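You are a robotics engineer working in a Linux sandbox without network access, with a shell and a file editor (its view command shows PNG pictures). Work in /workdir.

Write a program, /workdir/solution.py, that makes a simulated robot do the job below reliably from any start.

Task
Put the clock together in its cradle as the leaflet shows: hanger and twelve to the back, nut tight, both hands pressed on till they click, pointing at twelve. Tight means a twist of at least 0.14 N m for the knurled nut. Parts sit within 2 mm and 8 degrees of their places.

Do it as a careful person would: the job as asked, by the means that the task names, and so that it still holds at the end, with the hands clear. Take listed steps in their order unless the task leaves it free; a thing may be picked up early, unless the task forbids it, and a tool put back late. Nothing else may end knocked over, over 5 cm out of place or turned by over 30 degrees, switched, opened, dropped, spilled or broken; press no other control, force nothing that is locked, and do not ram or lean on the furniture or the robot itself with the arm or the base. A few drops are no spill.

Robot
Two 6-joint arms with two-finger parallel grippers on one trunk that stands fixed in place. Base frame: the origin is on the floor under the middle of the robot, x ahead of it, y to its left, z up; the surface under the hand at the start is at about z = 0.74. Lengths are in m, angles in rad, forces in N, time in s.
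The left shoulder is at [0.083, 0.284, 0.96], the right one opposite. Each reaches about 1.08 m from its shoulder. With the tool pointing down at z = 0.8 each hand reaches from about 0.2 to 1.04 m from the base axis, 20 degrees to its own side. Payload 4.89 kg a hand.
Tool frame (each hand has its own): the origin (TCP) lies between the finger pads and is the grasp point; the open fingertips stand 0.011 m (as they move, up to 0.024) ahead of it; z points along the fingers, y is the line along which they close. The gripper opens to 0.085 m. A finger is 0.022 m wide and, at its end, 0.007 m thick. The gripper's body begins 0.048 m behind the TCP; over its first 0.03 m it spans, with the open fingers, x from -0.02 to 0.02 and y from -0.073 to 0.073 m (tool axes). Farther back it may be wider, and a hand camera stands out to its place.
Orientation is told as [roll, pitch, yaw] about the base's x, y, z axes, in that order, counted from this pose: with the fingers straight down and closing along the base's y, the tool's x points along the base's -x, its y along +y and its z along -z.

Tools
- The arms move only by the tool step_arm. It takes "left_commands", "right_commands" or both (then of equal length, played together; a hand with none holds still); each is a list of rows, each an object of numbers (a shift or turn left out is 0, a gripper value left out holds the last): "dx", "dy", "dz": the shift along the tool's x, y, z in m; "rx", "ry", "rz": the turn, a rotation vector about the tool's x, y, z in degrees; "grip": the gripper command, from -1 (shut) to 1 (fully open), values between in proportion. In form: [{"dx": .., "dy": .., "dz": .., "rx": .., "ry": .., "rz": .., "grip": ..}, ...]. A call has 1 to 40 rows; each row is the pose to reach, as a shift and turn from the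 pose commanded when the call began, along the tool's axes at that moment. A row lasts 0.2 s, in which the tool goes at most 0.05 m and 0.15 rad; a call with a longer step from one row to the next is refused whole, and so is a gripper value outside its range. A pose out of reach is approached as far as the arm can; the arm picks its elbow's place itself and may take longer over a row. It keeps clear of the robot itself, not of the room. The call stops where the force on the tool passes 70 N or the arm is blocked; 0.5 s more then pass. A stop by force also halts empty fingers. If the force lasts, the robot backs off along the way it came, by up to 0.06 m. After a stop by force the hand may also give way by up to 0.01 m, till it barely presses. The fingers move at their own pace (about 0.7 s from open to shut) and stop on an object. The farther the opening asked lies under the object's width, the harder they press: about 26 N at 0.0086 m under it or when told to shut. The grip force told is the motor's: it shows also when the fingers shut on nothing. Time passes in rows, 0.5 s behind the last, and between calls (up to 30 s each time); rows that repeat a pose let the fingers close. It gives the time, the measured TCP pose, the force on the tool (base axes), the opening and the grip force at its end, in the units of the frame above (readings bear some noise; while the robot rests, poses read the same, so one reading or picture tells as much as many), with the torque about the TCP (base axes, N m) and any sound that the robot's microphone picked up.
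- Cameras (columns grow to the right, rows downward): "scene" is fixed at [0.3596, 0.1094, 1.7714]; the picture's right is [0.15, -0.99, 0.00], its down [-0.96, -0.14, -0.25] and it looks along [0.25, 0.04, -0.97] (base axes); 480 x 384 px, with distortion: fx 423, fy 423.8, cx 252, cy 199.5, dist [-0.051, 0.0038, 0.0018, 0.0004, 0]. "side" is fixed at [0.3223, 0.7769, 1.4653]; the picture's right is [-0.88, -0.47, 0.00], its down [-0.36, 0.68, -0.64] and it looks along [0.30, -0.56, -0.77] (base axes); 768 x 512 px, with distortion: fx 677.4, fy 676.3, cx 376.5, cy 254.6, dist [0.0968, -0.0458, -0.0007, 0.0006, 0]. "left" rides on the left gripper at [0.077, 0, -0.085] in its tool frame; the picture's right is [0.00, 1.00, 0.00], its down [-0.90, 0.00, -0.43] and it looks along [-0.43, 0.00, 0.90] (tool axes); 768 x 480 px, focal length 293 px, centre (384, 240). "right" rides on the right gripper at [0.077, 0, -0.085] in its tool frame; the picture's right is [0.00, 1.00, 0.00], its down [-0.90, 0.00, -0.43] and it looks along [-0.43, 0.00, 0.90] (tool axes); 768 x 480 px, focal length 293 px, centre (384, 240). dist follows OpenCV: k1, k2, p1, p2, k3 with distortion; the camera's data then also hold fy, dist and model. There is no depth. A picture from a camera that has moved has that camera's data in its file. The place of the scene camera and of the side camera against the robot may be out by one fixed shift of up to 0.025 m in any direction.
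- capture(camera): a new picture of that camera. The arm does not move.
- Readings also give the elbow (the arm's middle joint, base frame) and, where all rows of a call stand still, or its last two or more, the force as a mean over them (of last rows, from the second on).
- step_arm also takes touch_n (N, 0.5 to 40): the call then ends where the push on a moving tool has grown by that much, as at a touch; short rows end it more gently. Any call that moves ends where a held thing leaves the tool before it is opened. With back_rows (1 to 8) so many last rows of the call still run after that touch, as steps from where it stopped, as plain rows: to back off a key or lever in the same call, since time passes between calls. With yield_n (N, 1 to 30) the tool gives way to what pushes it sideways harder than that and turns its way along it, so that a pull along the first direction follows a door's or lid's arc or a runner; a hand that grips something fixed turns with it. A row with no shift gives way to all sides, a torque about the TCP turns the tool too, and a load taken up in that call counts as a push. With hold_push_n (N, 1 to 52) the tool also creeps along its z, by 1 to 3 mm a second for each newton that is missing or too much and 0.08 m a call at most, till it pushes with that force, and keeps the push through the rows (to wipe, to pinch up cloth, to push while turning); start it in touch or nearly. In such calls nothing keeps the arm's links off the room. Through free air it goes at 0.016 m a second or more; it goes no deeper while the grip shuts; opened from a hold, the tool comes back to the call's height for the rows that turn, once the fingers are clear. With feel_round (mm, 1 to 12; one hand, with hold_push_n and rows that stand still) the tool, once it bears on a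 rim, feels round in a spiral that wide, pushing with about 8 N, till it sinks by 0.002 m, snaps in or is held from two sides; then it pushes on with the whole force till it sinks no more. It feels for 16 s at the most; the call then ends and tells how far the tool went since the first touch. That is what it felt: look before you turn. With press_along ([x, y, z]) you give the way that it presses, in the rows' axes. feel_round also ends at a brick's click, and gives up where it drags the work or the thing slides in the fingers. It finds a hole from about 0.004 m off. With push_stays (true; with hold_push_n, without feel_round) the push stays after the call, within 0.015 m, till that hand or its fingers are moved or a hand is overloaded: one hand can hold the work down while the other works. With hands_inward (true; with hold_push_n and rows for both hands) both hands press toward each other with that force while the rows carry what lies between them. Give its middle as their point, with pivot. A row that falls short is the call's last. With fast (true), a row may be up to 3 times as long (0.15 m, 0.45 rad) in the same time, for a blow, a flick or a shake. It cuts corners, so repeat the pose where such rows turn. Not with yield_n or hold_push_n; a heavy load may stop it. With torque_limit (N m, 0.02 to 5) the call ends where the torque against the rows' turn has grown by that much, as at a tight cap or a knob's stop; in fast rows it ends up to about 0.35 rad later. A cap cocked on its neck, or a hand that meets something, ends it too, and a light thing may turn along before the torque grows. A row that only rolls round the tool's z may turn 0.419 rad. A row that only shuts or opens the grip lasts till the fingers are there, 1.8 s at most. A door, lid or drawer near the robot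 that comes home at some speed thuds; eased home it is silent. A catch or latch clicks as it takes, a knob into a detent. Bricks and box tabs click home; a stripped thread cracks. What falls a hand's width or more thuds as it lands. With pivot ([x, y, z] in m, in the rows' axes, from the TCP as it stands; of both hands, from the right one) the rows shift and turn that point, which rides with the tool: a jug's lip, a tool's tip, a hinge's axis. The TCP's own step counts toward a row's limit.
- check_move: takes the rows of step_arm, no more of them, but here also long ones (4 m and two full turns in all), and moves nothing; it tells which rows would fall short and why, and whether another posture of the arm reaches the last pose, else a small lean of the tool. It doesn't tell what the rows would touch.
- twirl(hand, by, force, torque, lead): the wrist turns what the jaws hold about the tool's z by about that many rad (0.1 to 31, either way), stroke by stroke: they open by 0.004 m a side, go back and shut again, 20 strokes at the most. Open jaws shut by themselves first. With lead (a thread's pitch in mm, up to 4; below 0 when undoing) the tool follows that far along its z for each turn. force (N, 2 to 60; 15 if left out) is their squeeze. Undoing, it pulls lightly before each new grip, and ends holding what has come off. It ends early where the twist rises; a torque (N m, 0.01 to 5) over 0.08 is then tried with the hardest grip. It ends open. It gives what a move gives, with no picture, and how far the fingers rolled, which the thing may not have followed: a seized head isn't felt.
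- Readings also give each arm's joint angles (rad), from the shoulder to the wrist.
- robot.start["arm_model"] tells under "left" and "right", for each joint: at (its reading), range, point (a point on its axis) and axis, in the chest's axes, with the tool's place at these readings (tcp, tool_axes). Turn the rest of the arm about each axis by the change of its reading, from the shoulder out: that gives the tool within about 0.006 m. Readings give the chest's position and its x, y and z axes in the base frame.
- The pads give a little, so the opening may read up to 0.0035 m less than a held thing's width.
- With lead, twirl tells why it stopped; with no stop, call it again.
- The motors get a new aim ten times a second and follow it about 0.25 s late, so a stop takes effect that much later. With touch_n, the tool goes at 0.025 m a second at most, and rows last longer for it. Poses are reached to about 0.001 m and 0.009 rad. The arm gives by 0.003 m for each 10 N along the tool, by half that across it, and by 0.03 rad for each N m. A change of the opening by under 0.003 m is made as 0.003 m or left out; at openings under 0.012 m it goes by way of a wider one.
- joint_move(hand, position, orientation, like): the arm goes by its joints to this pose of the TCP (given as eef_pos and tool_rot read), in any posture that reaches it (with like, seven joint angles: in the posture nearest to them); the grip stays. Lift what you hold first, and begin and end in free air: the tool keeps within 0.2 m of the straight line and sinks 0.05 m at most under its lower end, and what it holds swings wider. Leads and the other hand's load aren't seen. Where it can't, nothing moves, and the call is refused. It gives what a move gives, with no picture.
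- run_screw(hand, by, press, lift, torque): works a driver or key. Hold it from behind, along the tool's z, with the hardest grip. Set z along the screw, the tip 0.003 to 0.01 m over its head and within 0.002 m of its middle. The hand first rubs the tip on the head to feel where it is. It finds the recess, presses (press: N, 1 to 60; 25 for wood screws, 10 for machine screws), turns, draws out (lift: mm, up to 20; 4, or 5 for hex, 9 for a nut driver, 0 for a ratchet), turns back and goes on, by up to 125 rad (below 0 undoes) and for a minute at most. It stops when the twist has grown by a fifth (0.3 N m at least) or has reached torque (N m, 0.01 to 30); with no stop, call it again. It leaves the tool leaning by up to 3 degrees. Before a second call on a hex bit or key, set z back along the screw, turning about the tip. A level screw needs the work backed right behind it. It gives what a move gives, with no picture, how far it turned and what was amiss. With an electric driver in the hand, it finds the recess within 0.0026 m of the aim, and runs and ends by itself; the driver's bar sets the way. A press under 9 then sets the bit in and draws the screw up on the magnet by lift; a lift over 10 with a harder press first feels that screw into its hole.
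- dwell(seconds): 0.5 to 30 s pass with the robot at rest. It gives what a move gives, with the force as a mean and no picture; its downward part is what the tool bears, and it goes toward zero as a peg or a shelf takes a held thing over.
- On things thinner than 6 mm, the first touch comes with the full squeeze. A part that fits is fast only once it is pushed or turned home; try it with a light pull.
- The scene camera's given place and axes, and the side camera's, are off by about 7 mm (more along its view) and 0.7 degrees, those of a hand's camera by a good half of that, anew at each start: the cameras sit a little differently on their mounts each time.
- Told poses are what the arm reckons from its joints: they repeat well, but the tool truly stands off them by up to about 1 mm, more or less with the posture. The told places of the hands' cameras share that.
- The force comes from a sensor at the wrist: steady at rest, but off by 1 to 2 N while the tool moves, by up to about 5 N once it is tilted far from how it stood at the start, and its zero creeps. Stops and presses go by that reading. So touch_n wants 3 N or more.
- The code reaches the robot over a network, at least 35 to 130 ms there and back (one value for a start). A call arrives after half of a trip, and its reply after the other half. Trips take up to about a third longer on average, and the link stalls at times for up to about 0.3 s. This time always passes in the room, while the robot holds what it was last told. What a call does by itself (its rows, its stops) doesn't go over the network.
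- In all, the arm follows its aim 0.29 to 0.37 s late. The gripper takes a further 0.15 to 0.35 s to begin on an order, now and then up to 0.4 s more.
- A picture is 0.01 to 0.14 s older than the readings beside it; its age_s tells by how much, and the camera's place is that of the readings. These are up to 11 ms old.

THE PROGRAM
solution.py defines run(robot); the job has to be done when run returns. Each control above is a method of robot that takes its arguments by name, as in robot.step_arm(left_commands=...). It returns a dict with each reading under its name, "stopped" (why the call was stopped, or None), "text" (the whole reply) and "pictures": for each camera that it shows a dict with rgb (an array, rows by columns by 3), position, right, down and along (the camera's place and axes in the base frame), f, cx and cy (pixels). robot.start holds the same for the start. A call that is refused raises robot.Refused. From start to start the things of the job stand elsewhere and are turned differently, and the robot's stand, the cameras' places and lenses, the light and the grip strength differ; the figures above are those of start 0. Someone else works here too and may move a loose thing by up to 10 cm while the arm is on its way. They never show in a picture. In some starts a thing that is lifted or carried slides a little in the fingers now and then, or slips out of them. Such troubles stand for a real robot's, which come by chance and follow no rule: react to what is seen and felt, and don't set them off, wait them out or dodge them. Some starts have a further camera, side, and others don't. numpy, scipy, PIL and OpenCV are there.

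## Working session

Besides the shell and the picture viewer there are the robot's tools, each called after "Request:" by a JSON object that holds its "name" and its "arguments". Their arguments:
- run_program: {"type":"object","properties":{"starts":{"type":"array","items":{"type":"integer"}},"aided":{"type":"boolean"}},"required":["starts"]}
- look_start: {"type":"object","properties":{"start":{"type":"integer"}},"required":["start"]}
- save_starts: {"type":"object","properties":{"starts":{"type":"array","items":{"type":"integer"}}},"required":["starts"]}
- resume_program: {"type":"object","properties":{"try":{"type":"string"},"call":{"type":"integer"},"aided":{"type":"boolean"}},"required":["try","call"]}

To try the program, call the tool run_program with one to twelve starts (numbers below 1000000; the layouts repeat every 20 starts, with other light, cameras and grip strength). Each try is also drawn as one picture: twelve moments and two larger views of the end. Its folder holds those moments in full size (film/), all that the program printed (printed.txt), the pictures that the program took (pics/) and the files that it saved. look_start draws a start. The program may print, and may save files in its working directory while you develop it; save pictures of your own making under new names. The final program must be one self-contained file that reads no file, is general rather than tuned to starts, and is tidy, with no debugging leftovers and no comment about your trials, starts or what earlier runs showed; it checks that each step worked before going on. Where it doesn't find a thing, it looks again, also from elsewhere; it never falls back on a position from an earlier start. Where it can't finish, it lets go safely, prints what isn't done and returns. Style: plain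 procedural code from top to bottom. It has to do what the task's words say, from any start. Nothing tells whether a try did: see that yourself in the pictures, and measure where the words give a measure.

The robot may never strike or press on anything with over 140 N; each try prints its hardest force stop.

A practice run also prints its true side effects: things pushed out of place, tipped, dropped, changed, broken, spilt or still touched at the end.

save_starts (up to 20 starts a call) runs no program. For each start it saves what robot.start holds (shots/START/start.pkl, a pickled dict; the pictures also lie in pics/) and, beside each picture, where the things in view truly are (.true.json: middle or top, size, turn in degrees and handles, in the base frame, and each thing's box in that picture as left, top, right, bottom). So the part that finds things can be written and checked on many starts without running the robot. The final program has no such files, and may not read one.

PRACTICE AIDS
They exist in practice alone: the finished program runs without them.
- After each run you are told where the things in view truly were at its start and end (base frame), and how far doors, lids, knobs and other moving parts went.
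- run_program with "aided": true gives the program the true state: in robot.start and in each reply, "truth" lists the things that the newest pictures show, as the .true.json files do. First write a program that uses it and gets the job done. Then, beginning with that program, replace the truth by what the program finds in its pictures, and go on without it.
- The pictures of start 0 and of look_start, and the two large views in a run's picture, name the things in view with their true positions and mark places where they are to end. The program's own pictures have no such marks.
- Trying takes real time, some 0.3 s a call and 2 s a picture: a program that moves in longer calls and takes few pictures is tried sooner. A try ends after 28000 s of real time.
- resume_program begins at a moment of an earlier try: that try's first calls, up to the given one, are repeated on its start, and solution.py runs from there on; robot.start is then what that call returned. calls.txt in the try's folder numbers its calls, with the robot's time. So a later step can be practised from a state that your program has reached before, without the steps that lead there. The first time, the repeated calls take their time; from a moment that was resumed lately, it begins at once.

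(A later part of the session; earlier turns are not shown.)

```bash
cd /workdir; mkdir -p v dev; cat > dev/sum.py <<'E'
import json,pickle,numpy as np,cv2
names=None
for s in range(20):
    t=json.load(open(f'shots/{s}/pics/000_scene.true.json'))['things']
    d=pickle.load(open(f'shots/{s}/start.pkl','rb'))
    print('---',s,list(d['pictures']),d['left_eef_pos'],d['right_eef_pos'],d['chest position'])
    for x in t: print('   %-20s'%x['name'],x['centre'],x['size'],x['yaw'],x['foot_top_z'], {k:v for k,v in x.items() if k not in('name','centre','size','yaw','foot_top_z','box','tilt')} or '')
ims=[cv2.imread(f'shots/{s}/pics/000_scene.png') for s in range(20)]
for k in range(2):
    a=ims[k*10:k*10+10]+[np.zeros_like(ims[0])]*2
    if len({i.shape for i in a})>1: a=[cv2.resize(i,(480,384)) for i in a]
    cv2.imwrite(f'v/scenes{k}.png',np.vstack([np.hstack(a[i*4:i*4+4]) for i in range(3)]))
E
python3 dev/sum.py | cut -c1-150
```

```text
--- 0 ['scene', 'right', 'left', 'side'] [0.6185, 0.3794, 1.0694] [0.5566, -0.2193, 1.0534] [0.0001, 0.0001, 0.9599]
   clock movement       [0.551, 0.167, 0.763] [0.056, 0.078, 0.046] -178.0 [0.74, 0.786] 
   rubber washer        [0.535, -0.165, 0.756] [0.026, 0.026, 0.002] -67.0 [0.755, 0.757] 
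   poured clock face    [0.574, 0.388, 0.818] [0.18, 0.18, 0.006] -44.0 [0.815, 0.821] 
   brass washer         [0.556, -0.215, 0.756] [0.021, 0.021, 0.002] -67.0 [0.755, 0.757] 
   knurled nut          [0.595, -0.194, 0.752] [0.021, 0.021, 0.007] -148.0 [0.748, 0.755] 
   hour hand            [0.645, -0.146, 0.758] [0.014, 0.071, 0.006] -67.0 [0.755, 0.761] 
   minute hand          [0.678, -0.197, 0.758] [0.014, 0.093, 0.006] -67.0 [0.755, 0.761] 
   dial rest            [0.574, 0.388, 0.777] [0.07, 0.07, 0.075] -72.0 [0.74, 0.815] 
   clock parts board    [0.619, -0.189, 0.747] [0.17, 0.2, 0.015] -67.0 [0.74, 0.755] 
   leaflet              [0.905, 0.298, 0.873] [0.42, 0.193, 0.265] -100.0 [0.74, 1.005] 
--- 1 ['scene', 'right', 'left', 'side'] [0.6055, 0.2465, 1.012] [0.5306, -0.1808, 1.0398] [0.0, 0.0, 0.9599]
   clock movement       [0.603, 0.015, 0.763] [0.056, 0.078, 0.046] 23.0 [0.74, 0.786] 
   rubber washer        [0.492, -0.085, 0.756] [0.026, 0.026, 0.002] -95.0 [0.755, 0.757] 
   poured clock face    [0.53, 0.257, 0.818] [0.18, 0.18, 0.006] -86.0 [0.815, 0.821] 
   brass washer         [0.488, -0.14, 0.756] [0.021, 0.021, 0.002] -95.0 [0.755, 0.757] 
   knurled nut          [0.425, -0.277, 0.744] [0.021, 0.021, 0.007] -167.0 [0.74, 0.747] 
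   hour hand            [0.598, -0.119, 0.758] [0.014, 0.071, 0.006] -95.0 [0.755, 0.761] 
   minute hand          [0.604, -0.18, 0.758] [0.014, 0.093, 0.006] -95.0 [0.755, 0.761] 
   dial rest            [0.53, 0.257, 0.777] [0.07, 0.07, 0.075] -114.0 [0.74, 0.815] 
   clock parts board    [0.555, -0.146, 0.747] [0.17, 0.2, 0.015] -95.0 [0.74, 0.755] 
   leaflet              [0.847, 0.188, 0.873] [0.42, 0.193, 0.265] -103.0 [0.74, 1.005] 
--- 2 ['scene', 'right', 'left', 'side'] [0.4907, 0.2705, 1.0632] [0.6616, -0.2038, 1.0145] [0.0, 0.0, 0.96]
   clock movement       [0.531, 0.123, 0.763] [0.056, 0.078, 0.046] -18.0 [0.74, 0.786] 
   rubber washer        [0.593, -0.028, 0.756] [0.026, 0.026, 0.002] -120.0 [0.755, 0.757] 
   poured clock face    [0.645, 0.463, 0.818] [0.18, 0.18, 0.006] -63.0 [0.815, 0.821] 
   brass washer         [0.565, -0.076, 0.756] [0.021, 0.021, 0.002] -120.0 [0.755, 0.757] 
   knurled nut          [0.59, -0.277, 0.744] [0.021, 0.021, 0.007] -137.0 [0.74, 0.747] 
   hour hand            [0.674, -0.104, 0.758] [0.014, 0.071, 0.006] -120.0 [0.755, 0.761] 
   minute hand          [0.653, -0.162, 0.758] [0.014, 0.093, 0.006] -120.0 [0.755, 0.761] 
   clock parts board    [0.624, -0.11, 0.747] [0.17, 0.2, 0.015] -120.0 [0.74, 0.755] 
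   dial rest            [0.645, 0.463, 0.777] [0.07, 0.07, 0.075] -91.0 [0.74, 0.815] 
--- 3 ['scene', 'right', 'left', 'side'] [0.5385, 0.1569, 1.0833] [0.5393, -0.2531, 1.0405] [-0.0, -0.0001, 0.9603]
   clock movement       [0.697, -0.079, 0.763] [0.056, 0.078, 0.046] 176.0 [0.74, 0.786] 
   rubber washer        [0.699, -0.209, 0.756] [0.026, 0.026, 0.002] -90.0 [0.755, 0.757] 
   poured clock face    [0.694, 0.279, 0.818] [0.18, 0.18, 0.006] -91.0 [0.815, 0.821] 
   brass washer         [0.699, -0.264, 0.756] [0.021, 0.021, 0.002] -90.0 [0.755, 0.757] 
   knurled nut          [0.637, -0.281, 0.744] [0.021, 0.021, 0.007] -119.0 [0.74, 0.747] 
   hour hand            [0.808, -0.234, 0.758] [0.014, 0.071, 0.006] -90.0 [0.755, 0.761] 
   minute hand          [0.818, -0.294, 0.758] [0.014, 0.093, 0.006] -90.0 [0.755, 0.761] 
   dial rest            [0.694, 0.279, 0.777] [0.07, 0.07, 0.075] -119.0 [0.74, 0.815] 
   clock parts board    [0.767, -0.264, 0.747] [0.17, 0.2, 0.015] -90.0 [0.74, 0.755] 
--- 4 ['scene', 'right', 'left', 'side'] [0.6325, 0.1818, 1.0294] [0.6223, -0.3149, 1.0261] [-0.0, -0.0002, 0.9601]
   clock movement       [0.761, 0.035, 0.763] [0.056, 0.078, 0.046] 16.0 [0.74, 0.786] 
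   rubber washer        [0.571, -0.209, 0.756] [0.026, 0.026, 0.002] -69.0 [0.755, 0.757] 
   poured clock face    [0.618, 0.271, 0.818] [0.18, 0.18, 0.006] -77.0 [0.815, 0.821] 
   brass washer         [0.59, -0.261, 0.756] [0.021, 0.021, 0.002] -69.0 [0.755, 0.757] 
   knurled nut          [0.655, -0.451, 0.744] [0.021, 0.021, 0.007] -143.0 [0.74, 0.747] 
   hour hand            [0.681, -0.194, 0.758] [0.014, 0.071, 0.006] -69.0 [0.755, 0.761] 
   minute hand          [0.713, -0.246, 0.758] [0.014, 0.093, 0.006] -69.0 [0.755, 0.761] 
   dial rest            [0.618, 0.271, 0.777] [0.07, 0.07, 0.075] -105.0 [0.74, 0.815] 
   clock parts board    [0.654, -0.236, 0.747] [0.17, 0.2, 0.015] -69.0 [0.74, 0.755] 
   leaflet              [0.963, -0.035, 0.873] [0.42, 0.193, 0.265] -83.0 [0.74, 1.005] 
--- 5 ['scene', 'right', 'left', 'side'] [0.5523, 0.0957, 1.0064] [0.5701, -0.3591, 1.101] [-0.0, 0.0001, 0.96]
   clock movement       [0.643, -0.145, 0.763] [0.056, 0.078, 0.046] -83.0 [0.74, 0.786] 
   rubber washer        [0.736, -0.243, 0.756] [0.026, 0.026, 0.002] -111.0 [0.755, 0.757] 
   poured clock face    [0.683, 0.277, 0.818] [0.18, 0.18, 0.006] -35.0 [0.815, 0.821] 
   brass washer         [0.717, -0.294, 0.756] [0.021, 0.021, 0.002] -111.0 [0.755, 0.757] 
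   knurled nut          [0.627, -0.447, 0.744] [0.021, 0.021, 0.007] 2.0 [0.74, 0.747] 
   hour hand            [0.829, -0.305, 0.758] [0.014, 0.071, 0.006] -111.0 [0.755, 0.761] 
   minute hand          [0.818, -0.365, 0.758] [0.014, 0.093, 0.006] -111.0 [0.755, 0.761] 
   dial rest            [0.683, 0.277, 0.777] [0.07, 0.07, 0.075] -63.0 [0.74, 0.815] 
   clock parts board    [0.78, -0.318, 0.747] [0.17, 0.2, 0.015] -111.0 [0.74, 0.755] 
--- 6 ['scene', 'right', 'left', 'side'] [0.5535, 0.0882, 1.0305] [0.5799, -0.3819, 1.0265] [-0.0001, -0.0001, 0.96]
   clock movement       [0.442, -0.104, 0.763] [0.056, 0.078, 0.046] -172.0 [0.74, 0.786] 
   rubber washer        [0.658, -0.288, 0.756] [0.026, 0.026, 0.002] -87.0 [0.755, 0.757] 
   poured clock face    [0.487, 0.212, 0.818] [0.18, 0.18, 0.006] -77.0 [0.815, 0.821] 
   brass washer         [0.661, -0.342, 0.756] [0.021, 0.021, 0.002] -87.0 [0.755, 0.757] 
   knurled nut          [0.707, -0.367, 0.752] [0.021, 0.021, 0.007] 94.0 [0.748, 0.755] 
   hour hand            [0.768, -0.307, 0.758] [0.014, 0.071, 0.006] -87.0 [0.755, 0.761] 
   minute hand          [0.782, -0.366, 0.758] [0.014, 0.093, 0.006] -87.0 [0.755, 0.761] 
   dial rest            [0.487, 0.212, 0.777] [0.07, 0.07, 0.075] -105.0 [0.74, 0.815] 
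   leaflet              [0.802, 0.056, 0.873] [0.42, 0.193, 0.265] -84.0 [0.74, 1.005] 
   clock parts board    [0.729, -0.339, 0.747] [0.17, 0.2, 0.015] -87.0 [0.74, 0.755] 
--- 7 ['scene', 'right', 'left', 'side'] [0.5335, 0.1716, 1.0964] [0.6389, -0.3009, 1.0748] [0.0001, 0.0001, 0.9599]
   clock movement       [0.607, 0.099, 0.763] [0.056, 0.078, 0.046] 30.0 [0.74, 0.786] 
   rubber washer        [0.508, -0.24, 0.756] [0.026, 0.026, 0.002] -92.0 [0.755, 0.757] 
   poured clock face    [0.577, 0.266, 0.818] [0.18, 0.18, 0.006] -28.0 [0.815, 0.821] 
   brass washer         [0.506, -0.295, 0.756] [0.021, 0.021, 0.002] -92.0 [0.755, 0.757] 
   knurled nut          [0.714, -0.336, 0.744] [0.021, 0.021, 0.007] -38.0 [0.74, 0.747] 
   hour hand            [0.616, -0.269, 0.758] [0.014, 0.071, 0.006] -92.0 [0.755, 0.761] 
   minute hand          [0.624, -0.33, 0.758] [0.014, 0.093, 0.006] -92.0 [0.755, 0.761] 
   dial rest            [0.577, 0.266, 0.777] [0.07, 0.07, 0.075] -56.0 [0.74, 0.815] 
   clock parts board    [0.574, -0.298, 0.747] [0.17, 0.2, 0.015] -92.0 [0.74, 0.755] 
--- 8 ['scene', 'right', 'left', 'side'] [0.614, 0.2588, 1.0419] [0.5377, -0.1587, 1.0372] [0.0001, 0.0, 0.9599]
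   clock movement       [0.581, 0.056, 0.763] [0.056, 0.078, 0.046] 30.0 [0.74, 0.786] 
   rubber washer        [0.555, -0.121, 0.756] [0.026, 0.026, 0.002] -83.0 [0.755, 0.757] 
   poured clock face    [0.657, 0.432, 0.818] [0.18, 0.18, 0.006] -60.0 [0.815, 0.821] 
   brass washer         [0.562, -0.175, 0.756] [0.021, 0.021, 0.002] -83.0 [0.755, 0.757] 
   knurled nut          [0.751, -0.363, 0.744] [0.021, 0.021, 0.007] 112.0 [0.74, 0.747] 
   hour hand            [0.666, -0.132, 0.758] [0.014, 0.071, 0.006] -83.0 [0.755, 0.761] 
   minute hand          [0.684, -0.19, 0.758] [0.014, 0.093, 0.006] -83.0 [0.755, 0.761] 
   clock parts board    [0.629, -0.167, 0.747] [0.17, 0.2, 0.015] -83.0 [0.74, 0.755] 
   dial rest            [0.657, 0.432, 0.777] [0.07, 0.07, 0.075] -88.0 [0.74, 0.815] 
   leaflet              [0.95, 0.189, 0.873] [0.42, 0.193, 0.265] -74.0 [0.74, 1.005] 
--- 9 ['scene', 'right', 'left', 'side'] [0.5572, 0.0661, 1.0968] [0.5538, -0.4288, 1.0636] [-0.0001, 0.0001, 0.9601]
   clock movement       [0.598, -0.171, 0.763] [0.056, 0.078, 0.046] -150.0 [0.74, 0.786] 
   rubber washer        [0.517, -0.369, 0.756] [0.026, 0.026, 0.002] -72.0 [0.755, 0.757] 
   poured clock face    [0.555, 0.225, 0.818] [0.18, 0.18, 0.006] -36.0 [0.815, 0.821] 
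   brass washer         [0.534, -0.421, 0.756] [0.021, 0.021, 0.002] -72.0 [0.755, 0.757] 
   knurled nut          [0.638, -0.484, 0.748] [0.021, 0.021, 0.007] 105.0 [0.74, 0.757] 
   hour hand            [0.628, -0.359, 0.758] [0.014, 0.071, 0.006] -72.0 [0.755, 0.761] 
   minute hand          [0.657, -0.412, 0.758] [0.014, 0.093, 0.006] -72.0 [0.755, 0.761] 
   clock parts board    [0.598, -0.4, 0.747] [0.17, 0.2, 0.015] -72.0 [0.74, 0.755] 
   dial rest            [0.555, 0.225, 0.777] [0.07, 0.07, 0.075] -64.0 [0.74, 0.815] 
   leaflet              [0.87, 0.066, 0.873] [0.42, 0.193, 0.265] -80.0 [0.74, 1.005] 
--- 10 ['scene', 'right', 'left', 'side'] [0.5571, 0.0554, 1.0557] [0.5067, -0.4009, 1.0115] [-0.0, 0.0001, 0.96]
   clock movement       [0.722, -0.145, 0.763] [0.056, 0.078, 0.046] 135.0 [0.74, 0.786] 
   rubber washer        [0.503, -0.319, 0.756] [0.026, 0.026, 0.002] -90.0 [0.755, 0.757] 
   poured clock face    [0.641, 0.192, 0.818] [0.18, 0.18, 0.006] -59.0 [0.815, 0.821] 
   brass washer         [0.503, -0.374, 0.756] [0.021, 0.021, 0.002] -90.0 [0.755, 0.757] 
   knurled nut          [0.711, -0.55, 0.744] [0.021, 0.021, 0.007] -9.0 [0.74, 0.747] 
   hour hand            [0.611, -0.345, 0.758] [0.014, 0.071, 0.006] -90.0 [0.755, 0.761] 
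   minute hand          [0.622, -0.405, 0.758] [0.014, 0.093, 0.006] -90.0 [0.755, 0.761] 
   clock parts board    [0.571, -0.374, 0.747] [0.17, 0.2, 0.015] -90.0 [0.74, 0.755] 
   dial rest            [0.641, 0.192, 0.777] [0.07, 0.07, 0.075] -87.0 [0.74, 0.815] 
--- 11 ['scene', 'right', 'left', 'side'] [0.5643, 0.205, 1.0309] [0.5375, -0.1586, 1.1112] [-0.0001, -0.0, 0.9602]
   clock movement       [0.801, 0.066, 0.763] [0.056, 0.078, 0.046] 6.0 [0.74, 0.786] 
   rubber washer        [0.777, -0.1, 0.756] [0.026, 0.026, 0.002] -96.0 [0.755, 0.757] 
   poured clock face    [0.662, 0.362, 0.818] [0.18, 0.18, 0.006] -89.0 [0.815, 0.821] 
   brass washer         [0.771, -0.154, 0.756] [0.021, 0.021, 0.002] -96.0 [0.755, 0.757] 
   knurled nut          [0.628, -0.28, 0.744] [0.021, 0.021, 0.007] 147.0 [0.74, 0.747] 
   hour hand            [0.882, -0.136, 0.758] [0.014, 0.071, 0.006] -96.0 [0.755, 0.761] 
   minute hand          [0.887, -0.197, 0.758] [0.014, 0.093, 0.006] -96.0 [0.755, 0.761] 
   dial rest            [0.662, 0.362, 0.777] [0.07, 0.07, 0.075] -117.0 [0.74, 0.815] 
--- 12 ['scene', 'right', 'left', 'side'] [0.5772, 0.2241, 1.0391] [0.5284, -0.1867, 1.0881] [-0.0001, -0.0, 0.9601]
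   clock movement       [0.575, 0.113, 0.763] [0.056, 0.078, 0.046] 31.0 [0.74, 0.786] 
   rubber washer        [0.503, -0.13, 0.756] [0.026, 0.026, 0.002] -82.0 [0.755, 0.757] 
   poured clock face    [0.604, 0.343, 0.818] [0.18, 0.18, 0.006] -89.0 [0.815, 0.821] 
   brass washer         [0.511, -0.184, 0.756] [0.021, 0.021, 0.002] -82.0 [0.755, 0.757] 
   knurled nut          [0.611, -0.322, 0.744] [0.021, 0.021, 0.007] 140.0 [0.74, 0.747] 
   hour hand            [0.614, -0.14, 0.758] [0.014, 0.071, 0.006] -82.0 [0.755, 0.761] 
   minute hand          [0.633, -0.198, 0.758] [0.014, 0.093, 0.006] -82.0 [0.755, 0.761] 
   dial rest            [0.604, 0.343, 0.777] [0.07, 0.07, 0.075] -117.0 [0.74, 0.815] 
   clock parts board    [0.578, -0.175, 0.747] [0.17, 0.2, 0.015] -82.0 [0.74, 0.755] 
   leaflet              [0.918, 0.037, 0.873] [0.42, 0.193, 0.265] -93.0 [0.74, 1.005] 
--- 13 ['scene', 'right', 'left', 'side'] [0.5483, 0.1171, 1.0682] [0.5082, -0.3276, 1.1045] [-0.0001, 0.0001, 0.9601]
   clock movement       [0.831, -0.236, 0.763] [0.056, 0.078, 0.046] 60.0 [0.74, 0.786] 
   rubber washer        [0.547, -0.22, 0.756] [0.026, 0.026, 0.002] -86.0 [0.755, 0.757] 
   poured clock face    [0.756, 0.149, 0.818] [0.18, 0.18, 0.006] -75.0 [0.815, 0.821] 
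   brass washer         [0.551, -0.275, 0.756] [0.021, 0.021, 0.002] -86.0 [0.755, 0.757] 
   knurled nut          [0.621, -0.443, 0.744] [0.021, 0.021, 0.007] -113.0 [0.74, 0.747] 
   hour hand            [0.657, -0.237, 0.758] [0.014, 0.071, 0.006] -86.0 [0.755, 0.761] 
   minute hand          [0.672, -0.296, 0.758] [0.014, 0.093, 0.006] -86.0 [0.755, 0.761] 
   dial rest            [0.756, 0.149, 0.777] [0.07, 0.07, 0.075] -103.0 [0.74, 0.815] 
   clock parts board    [0.619, -0.27, 0.747] [0.17, 0.2, 0.015] -86.0 [0.74, 0.755] 
--- 14 ['scene', 'right', 'left', 'side'] [0.5273, 0.1898, 1.1013] [0.6113, -0.3347, 1.0297] [0.0, -0.0, 0.9602]
   clock movement       [0.853, -0.009, 0.763] [0.056, 0.078, 0.046] -58.0 [0.74, 0.786] 
   rubber washer        [0.644, -0.165, 0.756] [0.026, 0.026, 0.002] -96.0 [0.755, 0.757] 
   poured clock face    [0.732, 0.29, 0.818] [0.18, 0.18, 0.006] -92.0 [0.815, 0.821] 
   brass washer         [0.638, -0.22, 0.756] [0.021, 0.021, 0.002] -96.0 [0.755, 0.757] 
   knurled nut          [0.711, -0.388, 0.744] [0.021, 0.021, 0.007] -8.0 [0.74, 0.747] 
   hour hand            [0.749, -0.202, 0.758] [0.014, 0.071, 0.006] -96.0 [0.755, 0.761] 
   minute hand          [0.754, -0.262, 0.758] [0.014, 0.093, 0.006] -96.0 [0.755, 0.761] 
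   clock parts board    [0.706, -0.227, 0.747] [0.17, 0.2, 0.015] -96.0 [0.74, 0.755] 
--- 15 ['scene', 'right', 'left', 'side'] [0.6111, 0.2097, 1.037] [0.5665, -0.297, 1.0899] [-0.0001, -0.0, 0.9601]
   clock movement       [0.743, 0.03, 0.763] [0.056, 0.078, 0.046] -95.0 [0.74, 0.786] 
   rubber washer        [0.557, -0.087, 0.756] [0.026, 0.026, 0.002] -101.0 [0.755, 0.757] 
   poured clock face    [0.606, 0.312, 0.818] [0.18, 0.18, 0.006] -41.0 [0.815, 0.821] 
   brass washer         [0.547, -0.141, 0.756] [0.021, 0.021, 0.002] -101.0 [0.755, 0.757] 
   knurled nut          [0.622, -0.355, 0.744] [0.021, 0.021, 0.007] 87.0 [0.74, 0.747] 
   hour hand            [0.659, -0.133, 0.758] [0.014, 0.071, 0.006] -101.0 [0.755, 0.761] 
   minute hand          [0.658, -0.194, 0.758] [0.014, 0.093, 0.006] -101.0 [0.755, 0.761] 
   dial rest            [0.606, 0.312, 0.777] [0.07, 0.07, 0.075] -69.0 [0.74, 0.815] 
   clock parts board    [0.613, -0.154, 0.747] [0.17, 0.2, 0.015] -101.0 [0.74, 0.755] 
   leaflet              [0.922, 0.004, 0.873] [0.42, 0.193, 0.265] -91.0 [0.74, 1.005] 
--- 16 ['scene', 'right', 'left', 'side'] [0.5762, 0.2953, 1.0807] [0.6494, -0.3592, 1.0432] [-0.0001, -0.0001, 0.96]
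   clock movement       [0.742, 0.191, 0.763] [0.056, 0.078, 0.046] -98.0 [0.74, 0.786] 
   rubber washer        [0.704, -0.089, 0.756] [0.026, 0.026, 0.002] -114.0 [0.755, 0.757] 
   poured clock face    [0.604, 0.272, 0.818] [0.18, 0.18, 0.006] -75.0 [0.815, 0.821] 
   brass washer         [0.682, -0.139, 0.756] [0.021, 0.021, 0.002] -114.0 [0.755, 0.757] 
   knurled nut          [0.524, -0.41, 0.744] [0.021, 0.021, 0.007] 149.0 [0.74, 0.747] 
   hour hand            [0.793, -0.156, 0.758] [0.014, 0.071, 0.006] -114.0 [0.755, 0.761] 
   minute hand          [0.779, -0.215, 0.758] [0.014, 0.093, 0.006] -114.0 [0.755, 0.761] 
   dial rest            [0.604, 0.272, 0.777] [0.07, 0.07, 0.075] -103.0 [0.74, 0.815] 
   clock parts board    [0.744, -0.167, 0.747] [0.17, 0.2, 0.015] -114.0 [0.74, 0.755] 
   leaflet              [0.921, 0.183, 0.873] [0.42, 0.193, 0.265] -93.0 [0.74, 1.005] 
--- 17 ['scene', 'right', 'left', 'side'] [0.6374, 0.1853, 1.0394] [0.5855, -0.3008, 1.0955] [-0.0001, -0.0, 0.96]
   clock movement       [0.626, 0.181, 0.763] [0.056, 0.078, 0.046] -91.0 [0.74, 0.786] 
   rubber washer        [0.609, -0.179, 0.756] [0.026, 0.026, 0.002] -71.0 [0.755, 0.757] 
   poured clock face    [0.715, 0.297, 0.818] [0.18, 0.18, 0.006] -52.0 [0.815, 0.821] 
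   brass washer         [0.626, -0.231, 0.756] [0.021, 0.021, 0.002] -71.0 [0.755, 0.757] 
   knurled nut          [0.711, -0.382, 0.744] [0.021, 0.021, 0.007] 91.0 [0.74, 0.747] 
   hour hand            [0.719, -0.168, 0.758] [0.014, 0.071, 0.006] -71.0 [0.755, 0.761] 
   minute hand          [0.749, -0.221, 0.758] [0.014, 0.093, 0.006] -71.0 [0.755, 0.761] 
   dial rest            [0.715, 0.297, 0.777] [0.07, 0.07, 0.075] -80.0 [0.74, 0.815] 
   clock parts board    [0.691, -0.209, 0.747] [0.17, 0.2, 0.015] -71.0 [0.74, 0.755] 
   leaflet              [1.011, 0.139, 0.873] [0.42, 0.193, 0.265] -87.0 [0.74, 1.005] 
--- 18 ['scene', 'right', 'left', 'side'] [0.6299, 0.3338, 1.0465] [0.5329, -0.1735, 1.0151] [0.0001, 0.0001, 0.9598]
   clock movement       [0.521, 0.013, 0.763] [0.056, 0.078, 0.046] 139.0 [0.74, 0.786] 
   rubber washer        [0.598, -0.135, 0.756] [0.026, 0.026, 0.002] -99.0 [0.755, 0.757] 
   poured clock face    [0.527, 0.448, 0.818] [0.18, 0.18, 0.006] -98.0 [0.815, 0.821] 
   brass washer         [0.59, -0.19, 0.756] [0.021, 0.021, 0.002] -99.0 [0.755, 0.757] 
   knurled nut          [0.409, -0.175, 0.744] [0.021, 0.021, 0.007] 81.0 [0.74, 0.747] 
   hour hand            [0.701, -0.178, 0.758] [0.014, 0.071, 0.006] -99.0 [0.755, 0.761] 
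   minute hand          [0.703, -0.239, 0.758] [0.014, 0.093, 0.006] -99.0 [0.755, 0.761] 
   clock parts board    [0.657, -0.201, 0.747] [0.17, 0.2, 0.015] -99.0 [0.74, 0.755] 
   leaflet              [0.817, 0.215, 0.873] [0.42, 0.193, 0.265] -110.0 [0.74, 1.005] 
   dial rest            [0.527, 0.448, 0.777] [0.07, 0.07, 0.075] -126.0 [0.74, 0.815] 
--- 19 ['scene', 'right', 'left', 'side'] [0.5821, 0.2299, 1.0909] [0.6355, -0.3008, 1.0957] [0.0001, -0.0, 0.9599]
   clock movement       [0.71, 0.079, 0.763] [0.056, 0.078, 0.046] -64.0 [0.74, 0.786] 
   rubber washer        [0.548, -0.071, 0.756] [0.026, 0.026, 0.002] -73.0 [0.755, 0.757] 
   poured clock face    [0.638, 0.34, 0.818] [0.18, 0.18, 0.006] -39.0 [0.815, 0.821] 
   brass washer         [0.564, -0.124, 0.756] [0.021, 0.021, 0.002] -73.0 [0.755, 0.757] 
   knurled nut          [0.576, -0.283, 0.744] [0.021, 0.021, 0.007] -136.0 [0.74, 0.747] 
   hour hand            [0.659, -0.063, 0.758] [0.014, 0.071, 0.006] -73.0 [0.755, 0.761] 
   minute hand          [0.687, -0.117, 0.758] [0.014, 0.093, 0.006] -73.0 [0.755, 0.761] 
   clock parts board    [0.629, -0.103, 0.747] [0.17, 0.2, 0.015] -73.0 [0.74, 0.755] 
```

View /workdir/v/scenes0.png

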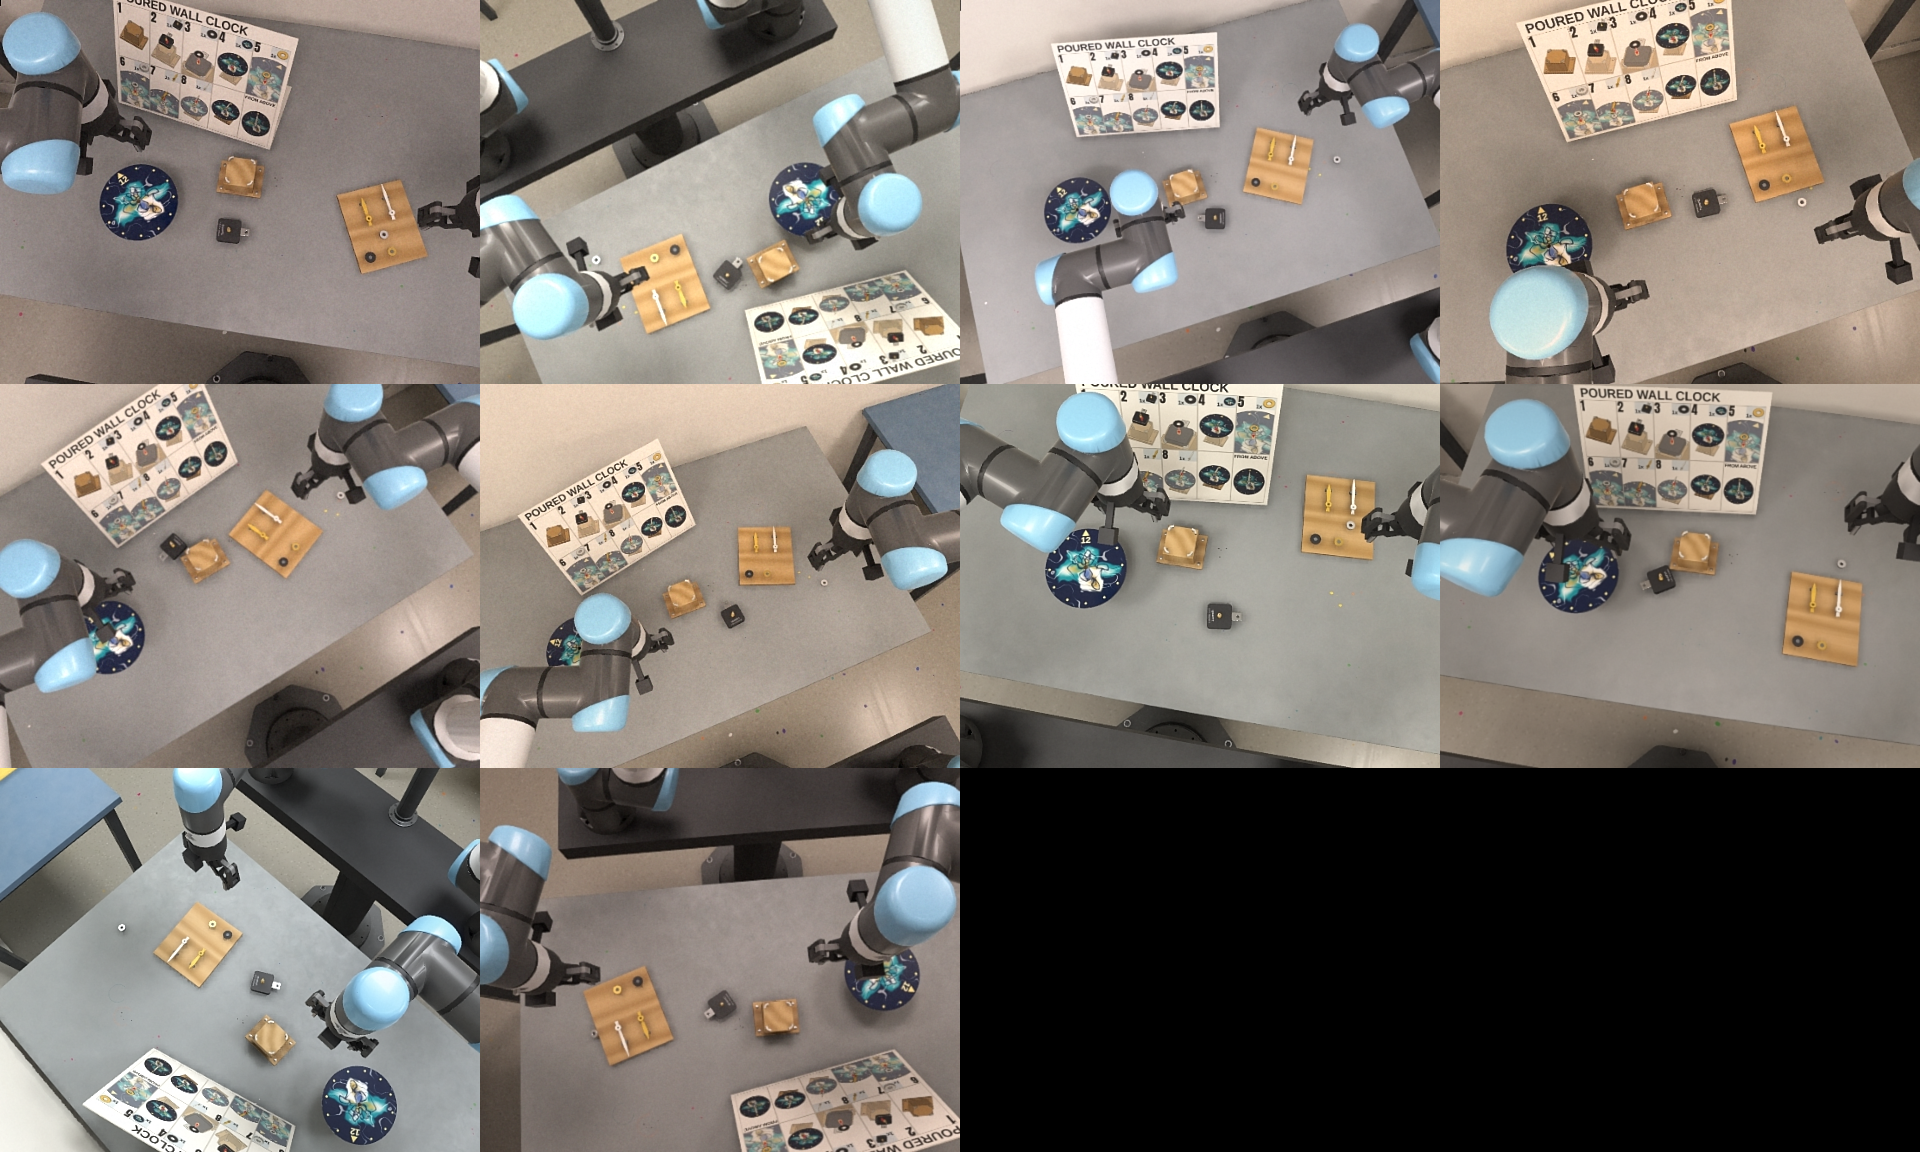

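View /workdir/v/scenes1.png

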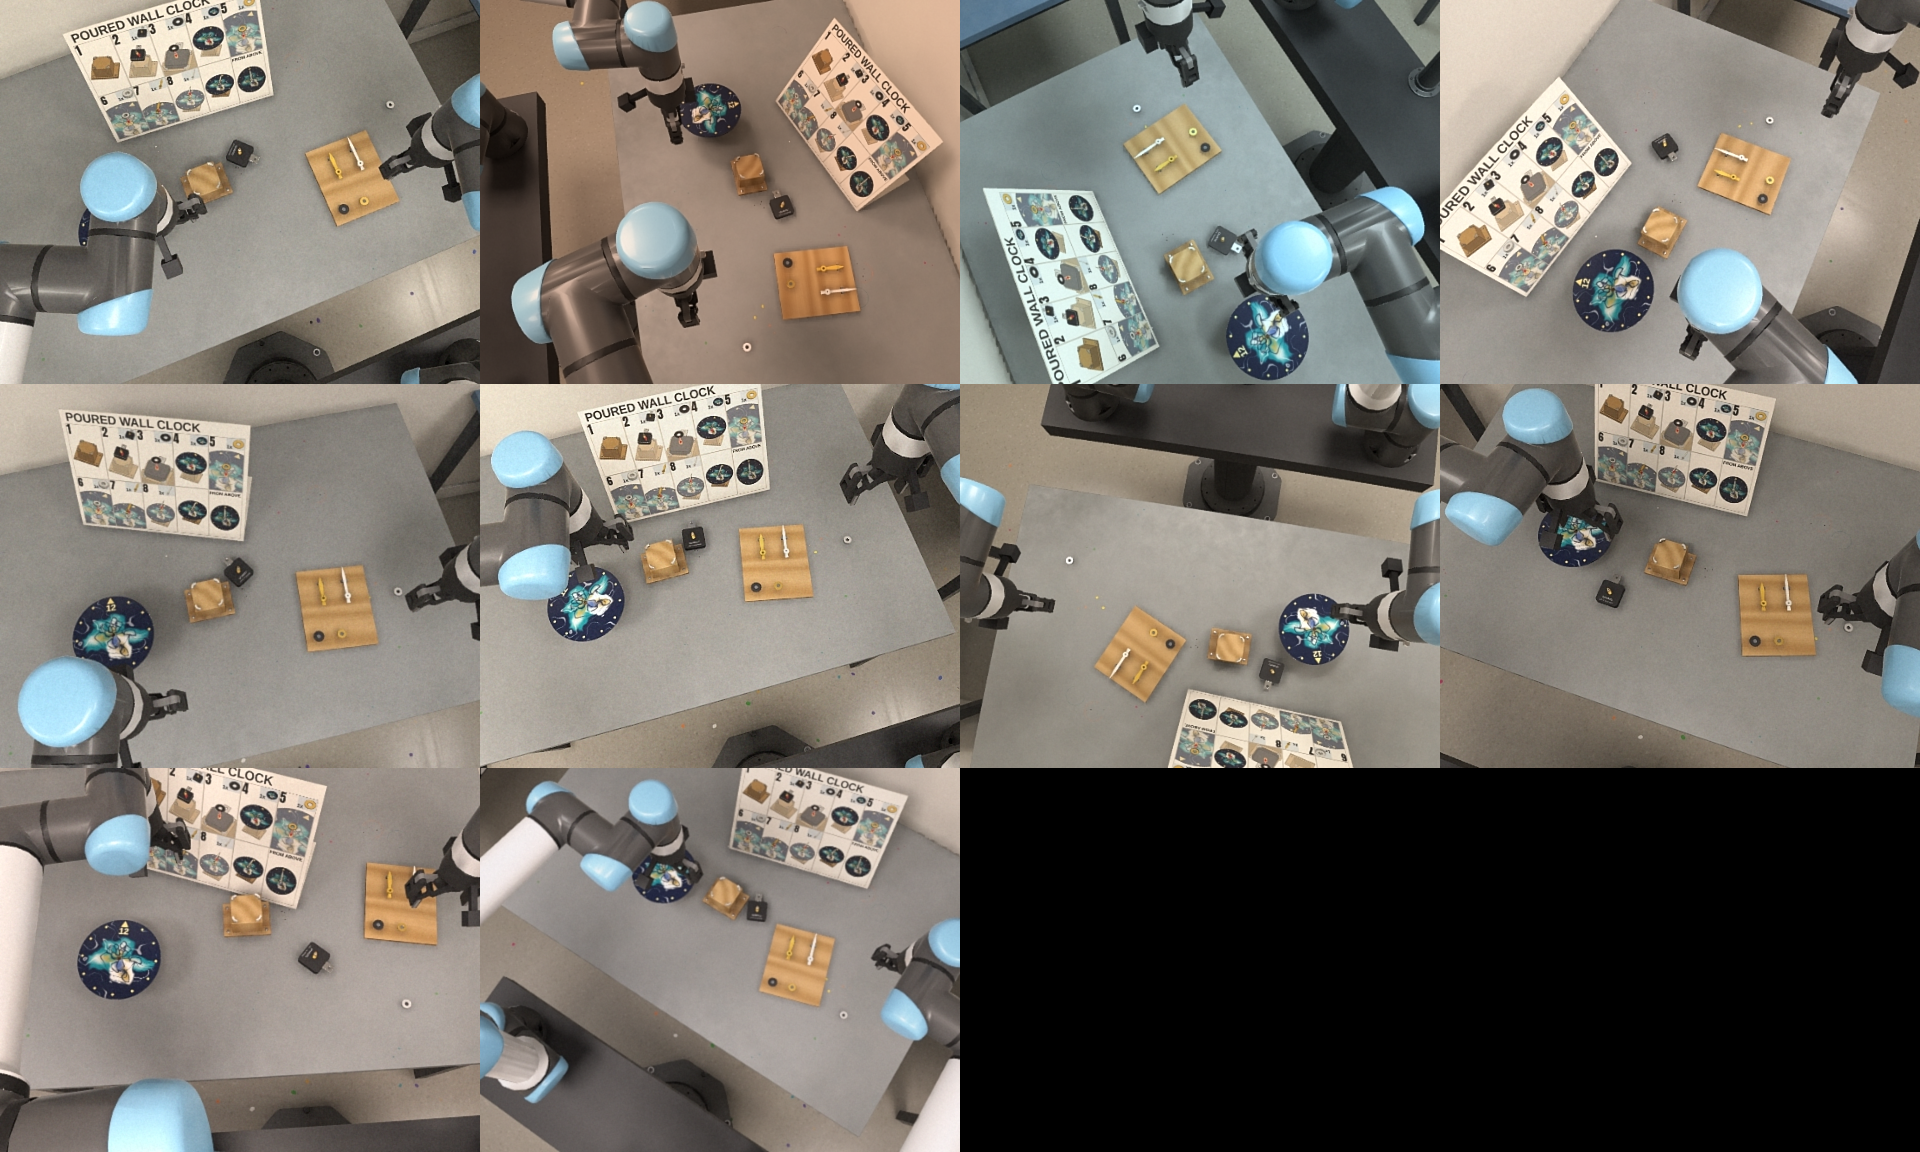

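```bash
cd /workdir; cat > dev/base.py <<'E'
import numpy as np, cv2
from scipy.spatial.transform import Rotation as Rot
R0 = np.diag([-1.0, 1.0, -1.0])
LAST = {}
def rot_of(rpy): return Rot.from_euler('xyz', rpy).as_matrix() @ R0
def down(yaw, pitch=0.0, roll=0.0):
    return Rot.from_euler('z', yaw).as_matrix() @ Rot.from_euler('xy', [roll, pitch]).as_matrix() @ R0
def pose(h):
    return np.array(LAST[h + '_eef_pos'], float), rot_of(LAST[h + '_tool_rot'])
def note(r):
    LAST.update(r); return r
def rows_to(p0, Ra, p1, Rb, step=0.04, turn=0.13, grip=None):
    d = Ra.T @ (np.asarray(p1) - p0); w = Rot.from_matrix(Ra.T @ Rb).as_rotvec()
    n = max(1, int(np.ceil(max(np.linalg.norm(d) / step, np.linalg.norm(w) / turn))))
    rows = []
    for i in range(1, n + 1):
        a = d * i / n; b = np.degrees(w) * i / n
        row = dict(dx=a[0], dy=a[1], dz=a[2], rx=b[0], ry=b[1], rz=b[2])
        if grip is not None: row['grip'] = grip
        rows.append({k: float(v) for k, v in row.items()})
    return rows
def move(robot, h, p, R=None, step=0.04, grip=None, **kw):
    p0, Ra = pose(h)
    if R is None: R = Ra
    rows = rows_to(p0, Ra, p, R, step, grip=grip)
    r = note(robot.step_arm(**{h + '_commands': rows[:40]}, **kw))
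    if len(rows) > 40 and not r['stopped']: return move(robot, h, p, R, step, grip, **kw)
    return r
def setgrip(robot, h, g):
    return note(robot.step_arm(**{h + '_commands': [dict(grip=float(g))]}))
def save(name, pic):
    import pickle
    cv2.imwrite(name + '.png', pic['rgb'][:, :, ::-1])
    pickle.dump(pic, open(name + '.pkl', 'wb'))
def thing(r, name):
    for t in r['truth'] if isinstance(r['truth'], list) else r['truth']['things']:
        if t['name'] == name: return t
E
cat dev/base.py > solution.py; cat >> solution.py <<'E'
def run(robot):
    note(robot.start)
    print(type(robot.start['truth']), robot.start['truth'])
    print([a for a in dir(robot) if not a.startswith('_')])
    # leaflet
    r = move(robot, 'left', [0.74, 0.33, 0.98], down(np.radians(-10), np.radians(-25)))
    print(r['text']); print(r.keys(), list(r['pictures']))
    r = robot.capture(camera='left'); print(r['text']); print(r.keys()); save('leaf0', r['pictures']['left'])
    for i,(y,z) in enumerate([(0.42,0.99),(0.30,0.99),(0.18,0.99),(0.18,0.90),(0.30,0.90),(0.42,0.90)]):
        x = (0.82 if z>0.95 else 0.76) + (y-0.3)*0.176
        r = move(robot, 'left', [x, y, z], down(np.radians(-10), np.radians(-25)))
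        print(r['stopped'], r['left_eef_pos'], r['left_tool_rot'])
        r = robot.capture(camera='left'); save('leaf%d'%(i+1), r['pictures']['left'])
    move(robot, 'left', [0.62, 0.38, 1.0], down(0))
    for nm,p in [('dial',[0.60,0.388,0.88]),('cradle',[0.69,0.15,0.87]),('mov',[0.56,0.167,0.83])]:
        move(robot, 'left', [p[0],p[1],0.92], down(0))
        r=move(robot, 'left', p, down(0)); print(r['stopped'], r['left_eef_pos'], r['left_tool_rot'])
        r = robot.capture(camera='left'); save(nm, r['pictures']['left'])
        move(robot, 'left', [p[0],p[1],0.92], down(0))
    move(robot, 'left', [0.62, 0.38, 1.0], down(0))
    for nm,p in [('wash',[0.56,-0.19,0.79]),('hands',[0.66,-0.17,0.80])]:
        r=move(robot, 'right', p, down(0)); print(r['stopped'], r['right_eef_pos'], r['right_tool_rot'])
        r = robot.capture(camera='right'); save(nm, r['pictures']['right'])
E
```

```text
(no output)
```

Request:
{"name": "run_program", "arguments": {"starts": [0], "aided": true}}

```text
start 0: the program ran to its end; ended at 31 s after 32 calls; force stops 0; side effects: none; picture: runs/002_start0/film.png
truly, at the start (base frame, m): clock movement middle [0.551, 0.167, 0.763], turned -178.0 degrees; rubber washer middle [0.535, -0.165, 0.756], turned -67.0 degrees; poured clock face middle [0.574, 0.388, 0.818], turned -44.0 degrees; brass washer middle [0.556, -0.215, 0.756], turned -67.0 degrees; knurled nut middle [0.595, -0.194, 0.752], turned -148.0 degrees; hour hand middle [0.645, -0.146, 0.758], turned -67.0 degrees; minute hand middle [0.678, -0.197, 0.758], turned -67.0 degrees; dial rest middle [0.574, 0.388, 0.777], turned -72.0 degrees; clock parts board middle [0.619, -0.189, 0.747], turned -67.0 degrees; leaflet middle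 [0.905, 0.298, 0.873], turned -100.0 degrees
truly, at the end (base frame, m): clock movement middle [0.551, 0.167, 0.763], turned -178.0 degrees; rubber washer middle [0.535, -0.165, 0.756], turned -67.0 degrees; poured clock face middle [0.574, 0.388, 0.818], turned -44.0 degrees; brass washer middle [0.556, -0.215, 0.756], turned -67.0 degrees; knurled nut middle [0.595, -0.194, 0.752], turned -148.0 degrees; hour hand middle [0.645, -0.146, 0.758], turned -67.0 degrees; minute hand middle [0.678, -0.197, 0.758], turned -67.0 degrees; clock parts board middle [0.619, -0.189, 0.747], turned -67.0 degrees; dial rest middle [0.574, 0.388, 0.777], turned -72.0 degrees; leaflet middle [0.905, 0.298, 0.873], turned -100.0 degrees
': [0.014, 0.071, 0.006], 'yaw': -67.0, 'tilt': 0, 'foot_top_z': [0.755, 0.761]}, {'name': 'minute hand', 'centre': [0.678, -0.197, 0.758], 'size': [0.014, 0.093, 0.006], 'yaw': -67.0, 'tilt': 0, 'foot_top_z': [0.755, 0.761]}, {'name': 'dial rest', 'centre': [0.574, 0.388, 0.777], 'size': [0.07, 0.07, 0.075], 'yaw': -72.0, 'tilt': 0, 'foot_top_z': [0.74, 0.815]}, {'name': 'clock parts board', 'centre': [0.619, -0.189, 0.747], 'size': [0.17, 0.2, 0.015], 'yaw': -67.0, 'tilt': 0, 'foot_top_z': [0.74, 0.755]}, {'name': 'leaflet', 'centre': [0.905, 0.298, 0.873], 'size': [0.42, 0.193, 0.265], 'yaw': -100.0, 'tilt': 0, 'foot_top_z': [0.74, 1.005]}]
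['Refused', 'start']
time: 1.8
left_eef_pos: [0.7391, 0.3299, 0.9793]
left_tool_rot: [0.0, -0.435, -0.177]
left_wrist_force: [0.5, 0.5, -0.1]
left_moment: [-0.06, 0.02, -0.02]
left_width: 0.0852
left_grip_force: 0.0
left_joint angles: [-0.108, 0.337, 0.0, 1.777, 2.532, 1.452, -0.258]
left_elbow: [0.2008, 0.4279, 1.3607]
right_eef_pos: [0.5566, -0.2194, 1.0534]
right_tool_rot: [0.0, 0.0, 0.0]
right_wrist_force: [-0.1, -0.3, -0.1]
right_moment: [0.05, -0.02, 0.0]
right_width: 0.0852
right_grip_force: 0.1
right_joint angles: [0.133, 0.086, 0.0, 1.71, 1.798, 1.571, 0.133]
right_elbow: [0.095, -0.408, 1.383]
left joints allow a turn about the tool's z of: [2.793, -3.316]
chest position: [0.0001, -0.0, 0.9599]
chest axes: [[1.0, 0.0, 0.0], [0.0, 1.0, 0.0001], [0.0, -0.0001, 1.0]]
dict_keys(['stopped', 'text', 'time', 'left_eef_pos', 'left_tool_rot', 'left_wrist_force', 'left_moment', 'left_width', 'left_grip_force', 'left_joint angles', 'left_elbow', 'right_eef_pos', 'right_tool_rot', 'right_wrist_force', 'right_moment', 'right_width', 'right_grip_force', 'right_joint angles', 'right_elbow', "left joints allow a turn about the tool's z of", 'chest position', 'chest axes', 'truth', 'pictures']) []
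taken
dict_keys(['stopped', 'text', 'taken', 'truth', 'pictures'])
None [0.842, 0.4205, 0.99] [-0.002, -0.433, -0.175]
None [0.8198, 0.3, 0.9902] [0.005, -0.443, -0.176]
None [0.7997, 0.1793, 0.9898] [0.001, -0.434, -0.174]
None [0.7381, 0.1799, 0.9009] [0.0, -0.436, -0.173]
None [0.7603, 0.3003, 0.8996] [-0.001, -0.435, -0.175]
None [0.7811, 0.4198, 0.8992] [-0.001, -0.435, -0.175]
None [0.6001, 0.3877, 0.8809] [0.002, 0.004, 0.0]
None [0.6902, 0.1504, 0.8697] [-0.005, 0.002, 0.0]
None [0.5597, 0.1668, 0.8297] [0.004, 0.005, 0.0]
None [0.5601, -0.1894, 0.7898] [-0.002, 0.002, 0.0]
None [0.6597, -0.1703, 0.8001] [0.0, 0.003, 0.0]
```

```bash
cd /workdir; ls -R runs/002_start0 | head -70; cat runs/002_start0/calls.txt | head -20; cat > dev/mont.py <<'E'
import sys,cv2,numpy as np
out=sys.argv[1]; cols=int(sys.argv[2]); opt=sys.argv[3]; fs=sys.argv[4:]
ims=[cv2.imread(f) for f in fs]
if 'r' in opt: ims=[i[::-1,::-1] for i in ims]
h,w=ims[0].shape[:2]
ims=[cv2.resize(i,(w,h)) if i.shape[:2]!=(h,w) else i.copy() for i in ims]
if 'l' in opt:
    for i,f in zip(ims,fs): cv2.putText(i,f[-34:],(3,14),0,0.45,(0,0,255),1)
while len(ims)%cols: ims.append(np.zeros_like(ims[0]))
m=np.vstack([np.hstack(ims[i:i+cols]) for i in range(0,len(ims),cols)])
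if 'h' in opt: m=cv2.resize(m,None,fx=.5,fy=.5,interpolation=cv2.INTER_AREA)
cv2.imwrite(out,m)
E
R=runs/002_start0; python3 dev/mont.py v/a.png 2 r $(for i in 1 2 3 6 5 4; do find $R -name leaf$i.png; done); python3 dev/mont.py v/b.png 2 r $(for i in dial cradle mov wash hands leaf0; do find $R -name $i.png; done)
```

```text
runs/002_start0:
calls.txt
cradle.pkl
cradle.png
dial.pkl
dial.png
film
film.png
hands.pkl
hands.png
leaf0.pkl
leaf0.png
leaf1.pkl
leaf1.png
leaf2.pkl
leaf2.png
leaf3.pkl
leaf3.png
leaf4.pkl
leaf4.png
leaf5.pkl
leaf5.png
leaf6.pkl
leaf6.png
mov.pkl
mov.png
pics
printed.txt
solution.py
wash.pkl
wash.png

runs/002_start0/film:
00_0s.png
01_5s.png
02_5s.png
03_11s.png
04_11s.png
05_16s.png
06_16s.png
07_23s.png
08_23s.png
09_29s.png
10_29s.png
11_31s.png

runs/002_start0/pics:
000_left.json
000_left.png
000_right.json
000_right.png
000_scene.json
000_scene.png
000_side.json
000_side.png
002_left.json
002_left.png
004_left.json
004_left.png
007_left.json
007_left.png
009_left.json
009_left.png
011_left.json
011_left.png
013_left.json
013_left.png
016_left.json
016_left.png
020_left.json
1 1.8 s step_arm
2 1.9 s capture
3 3.4 s step_arm
4 3.5 s capture
5 5.1 s step_arm
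6 5.2 s capture
7 6.7 s step_arm
8 6.8 s capture
9 8.1 s step_arm
10 8.2 s capture
11 9.8 s step_arm
12 9.9 s capture
13 11.4 s step_arm
14 11.5 s capture
15 13.2 s step_arm
16 14.5 s step_arm
17 15.5 s step_arm
18 15.6 s capture
19 16.5 s step_arm
20 18.6 s step_arm
```

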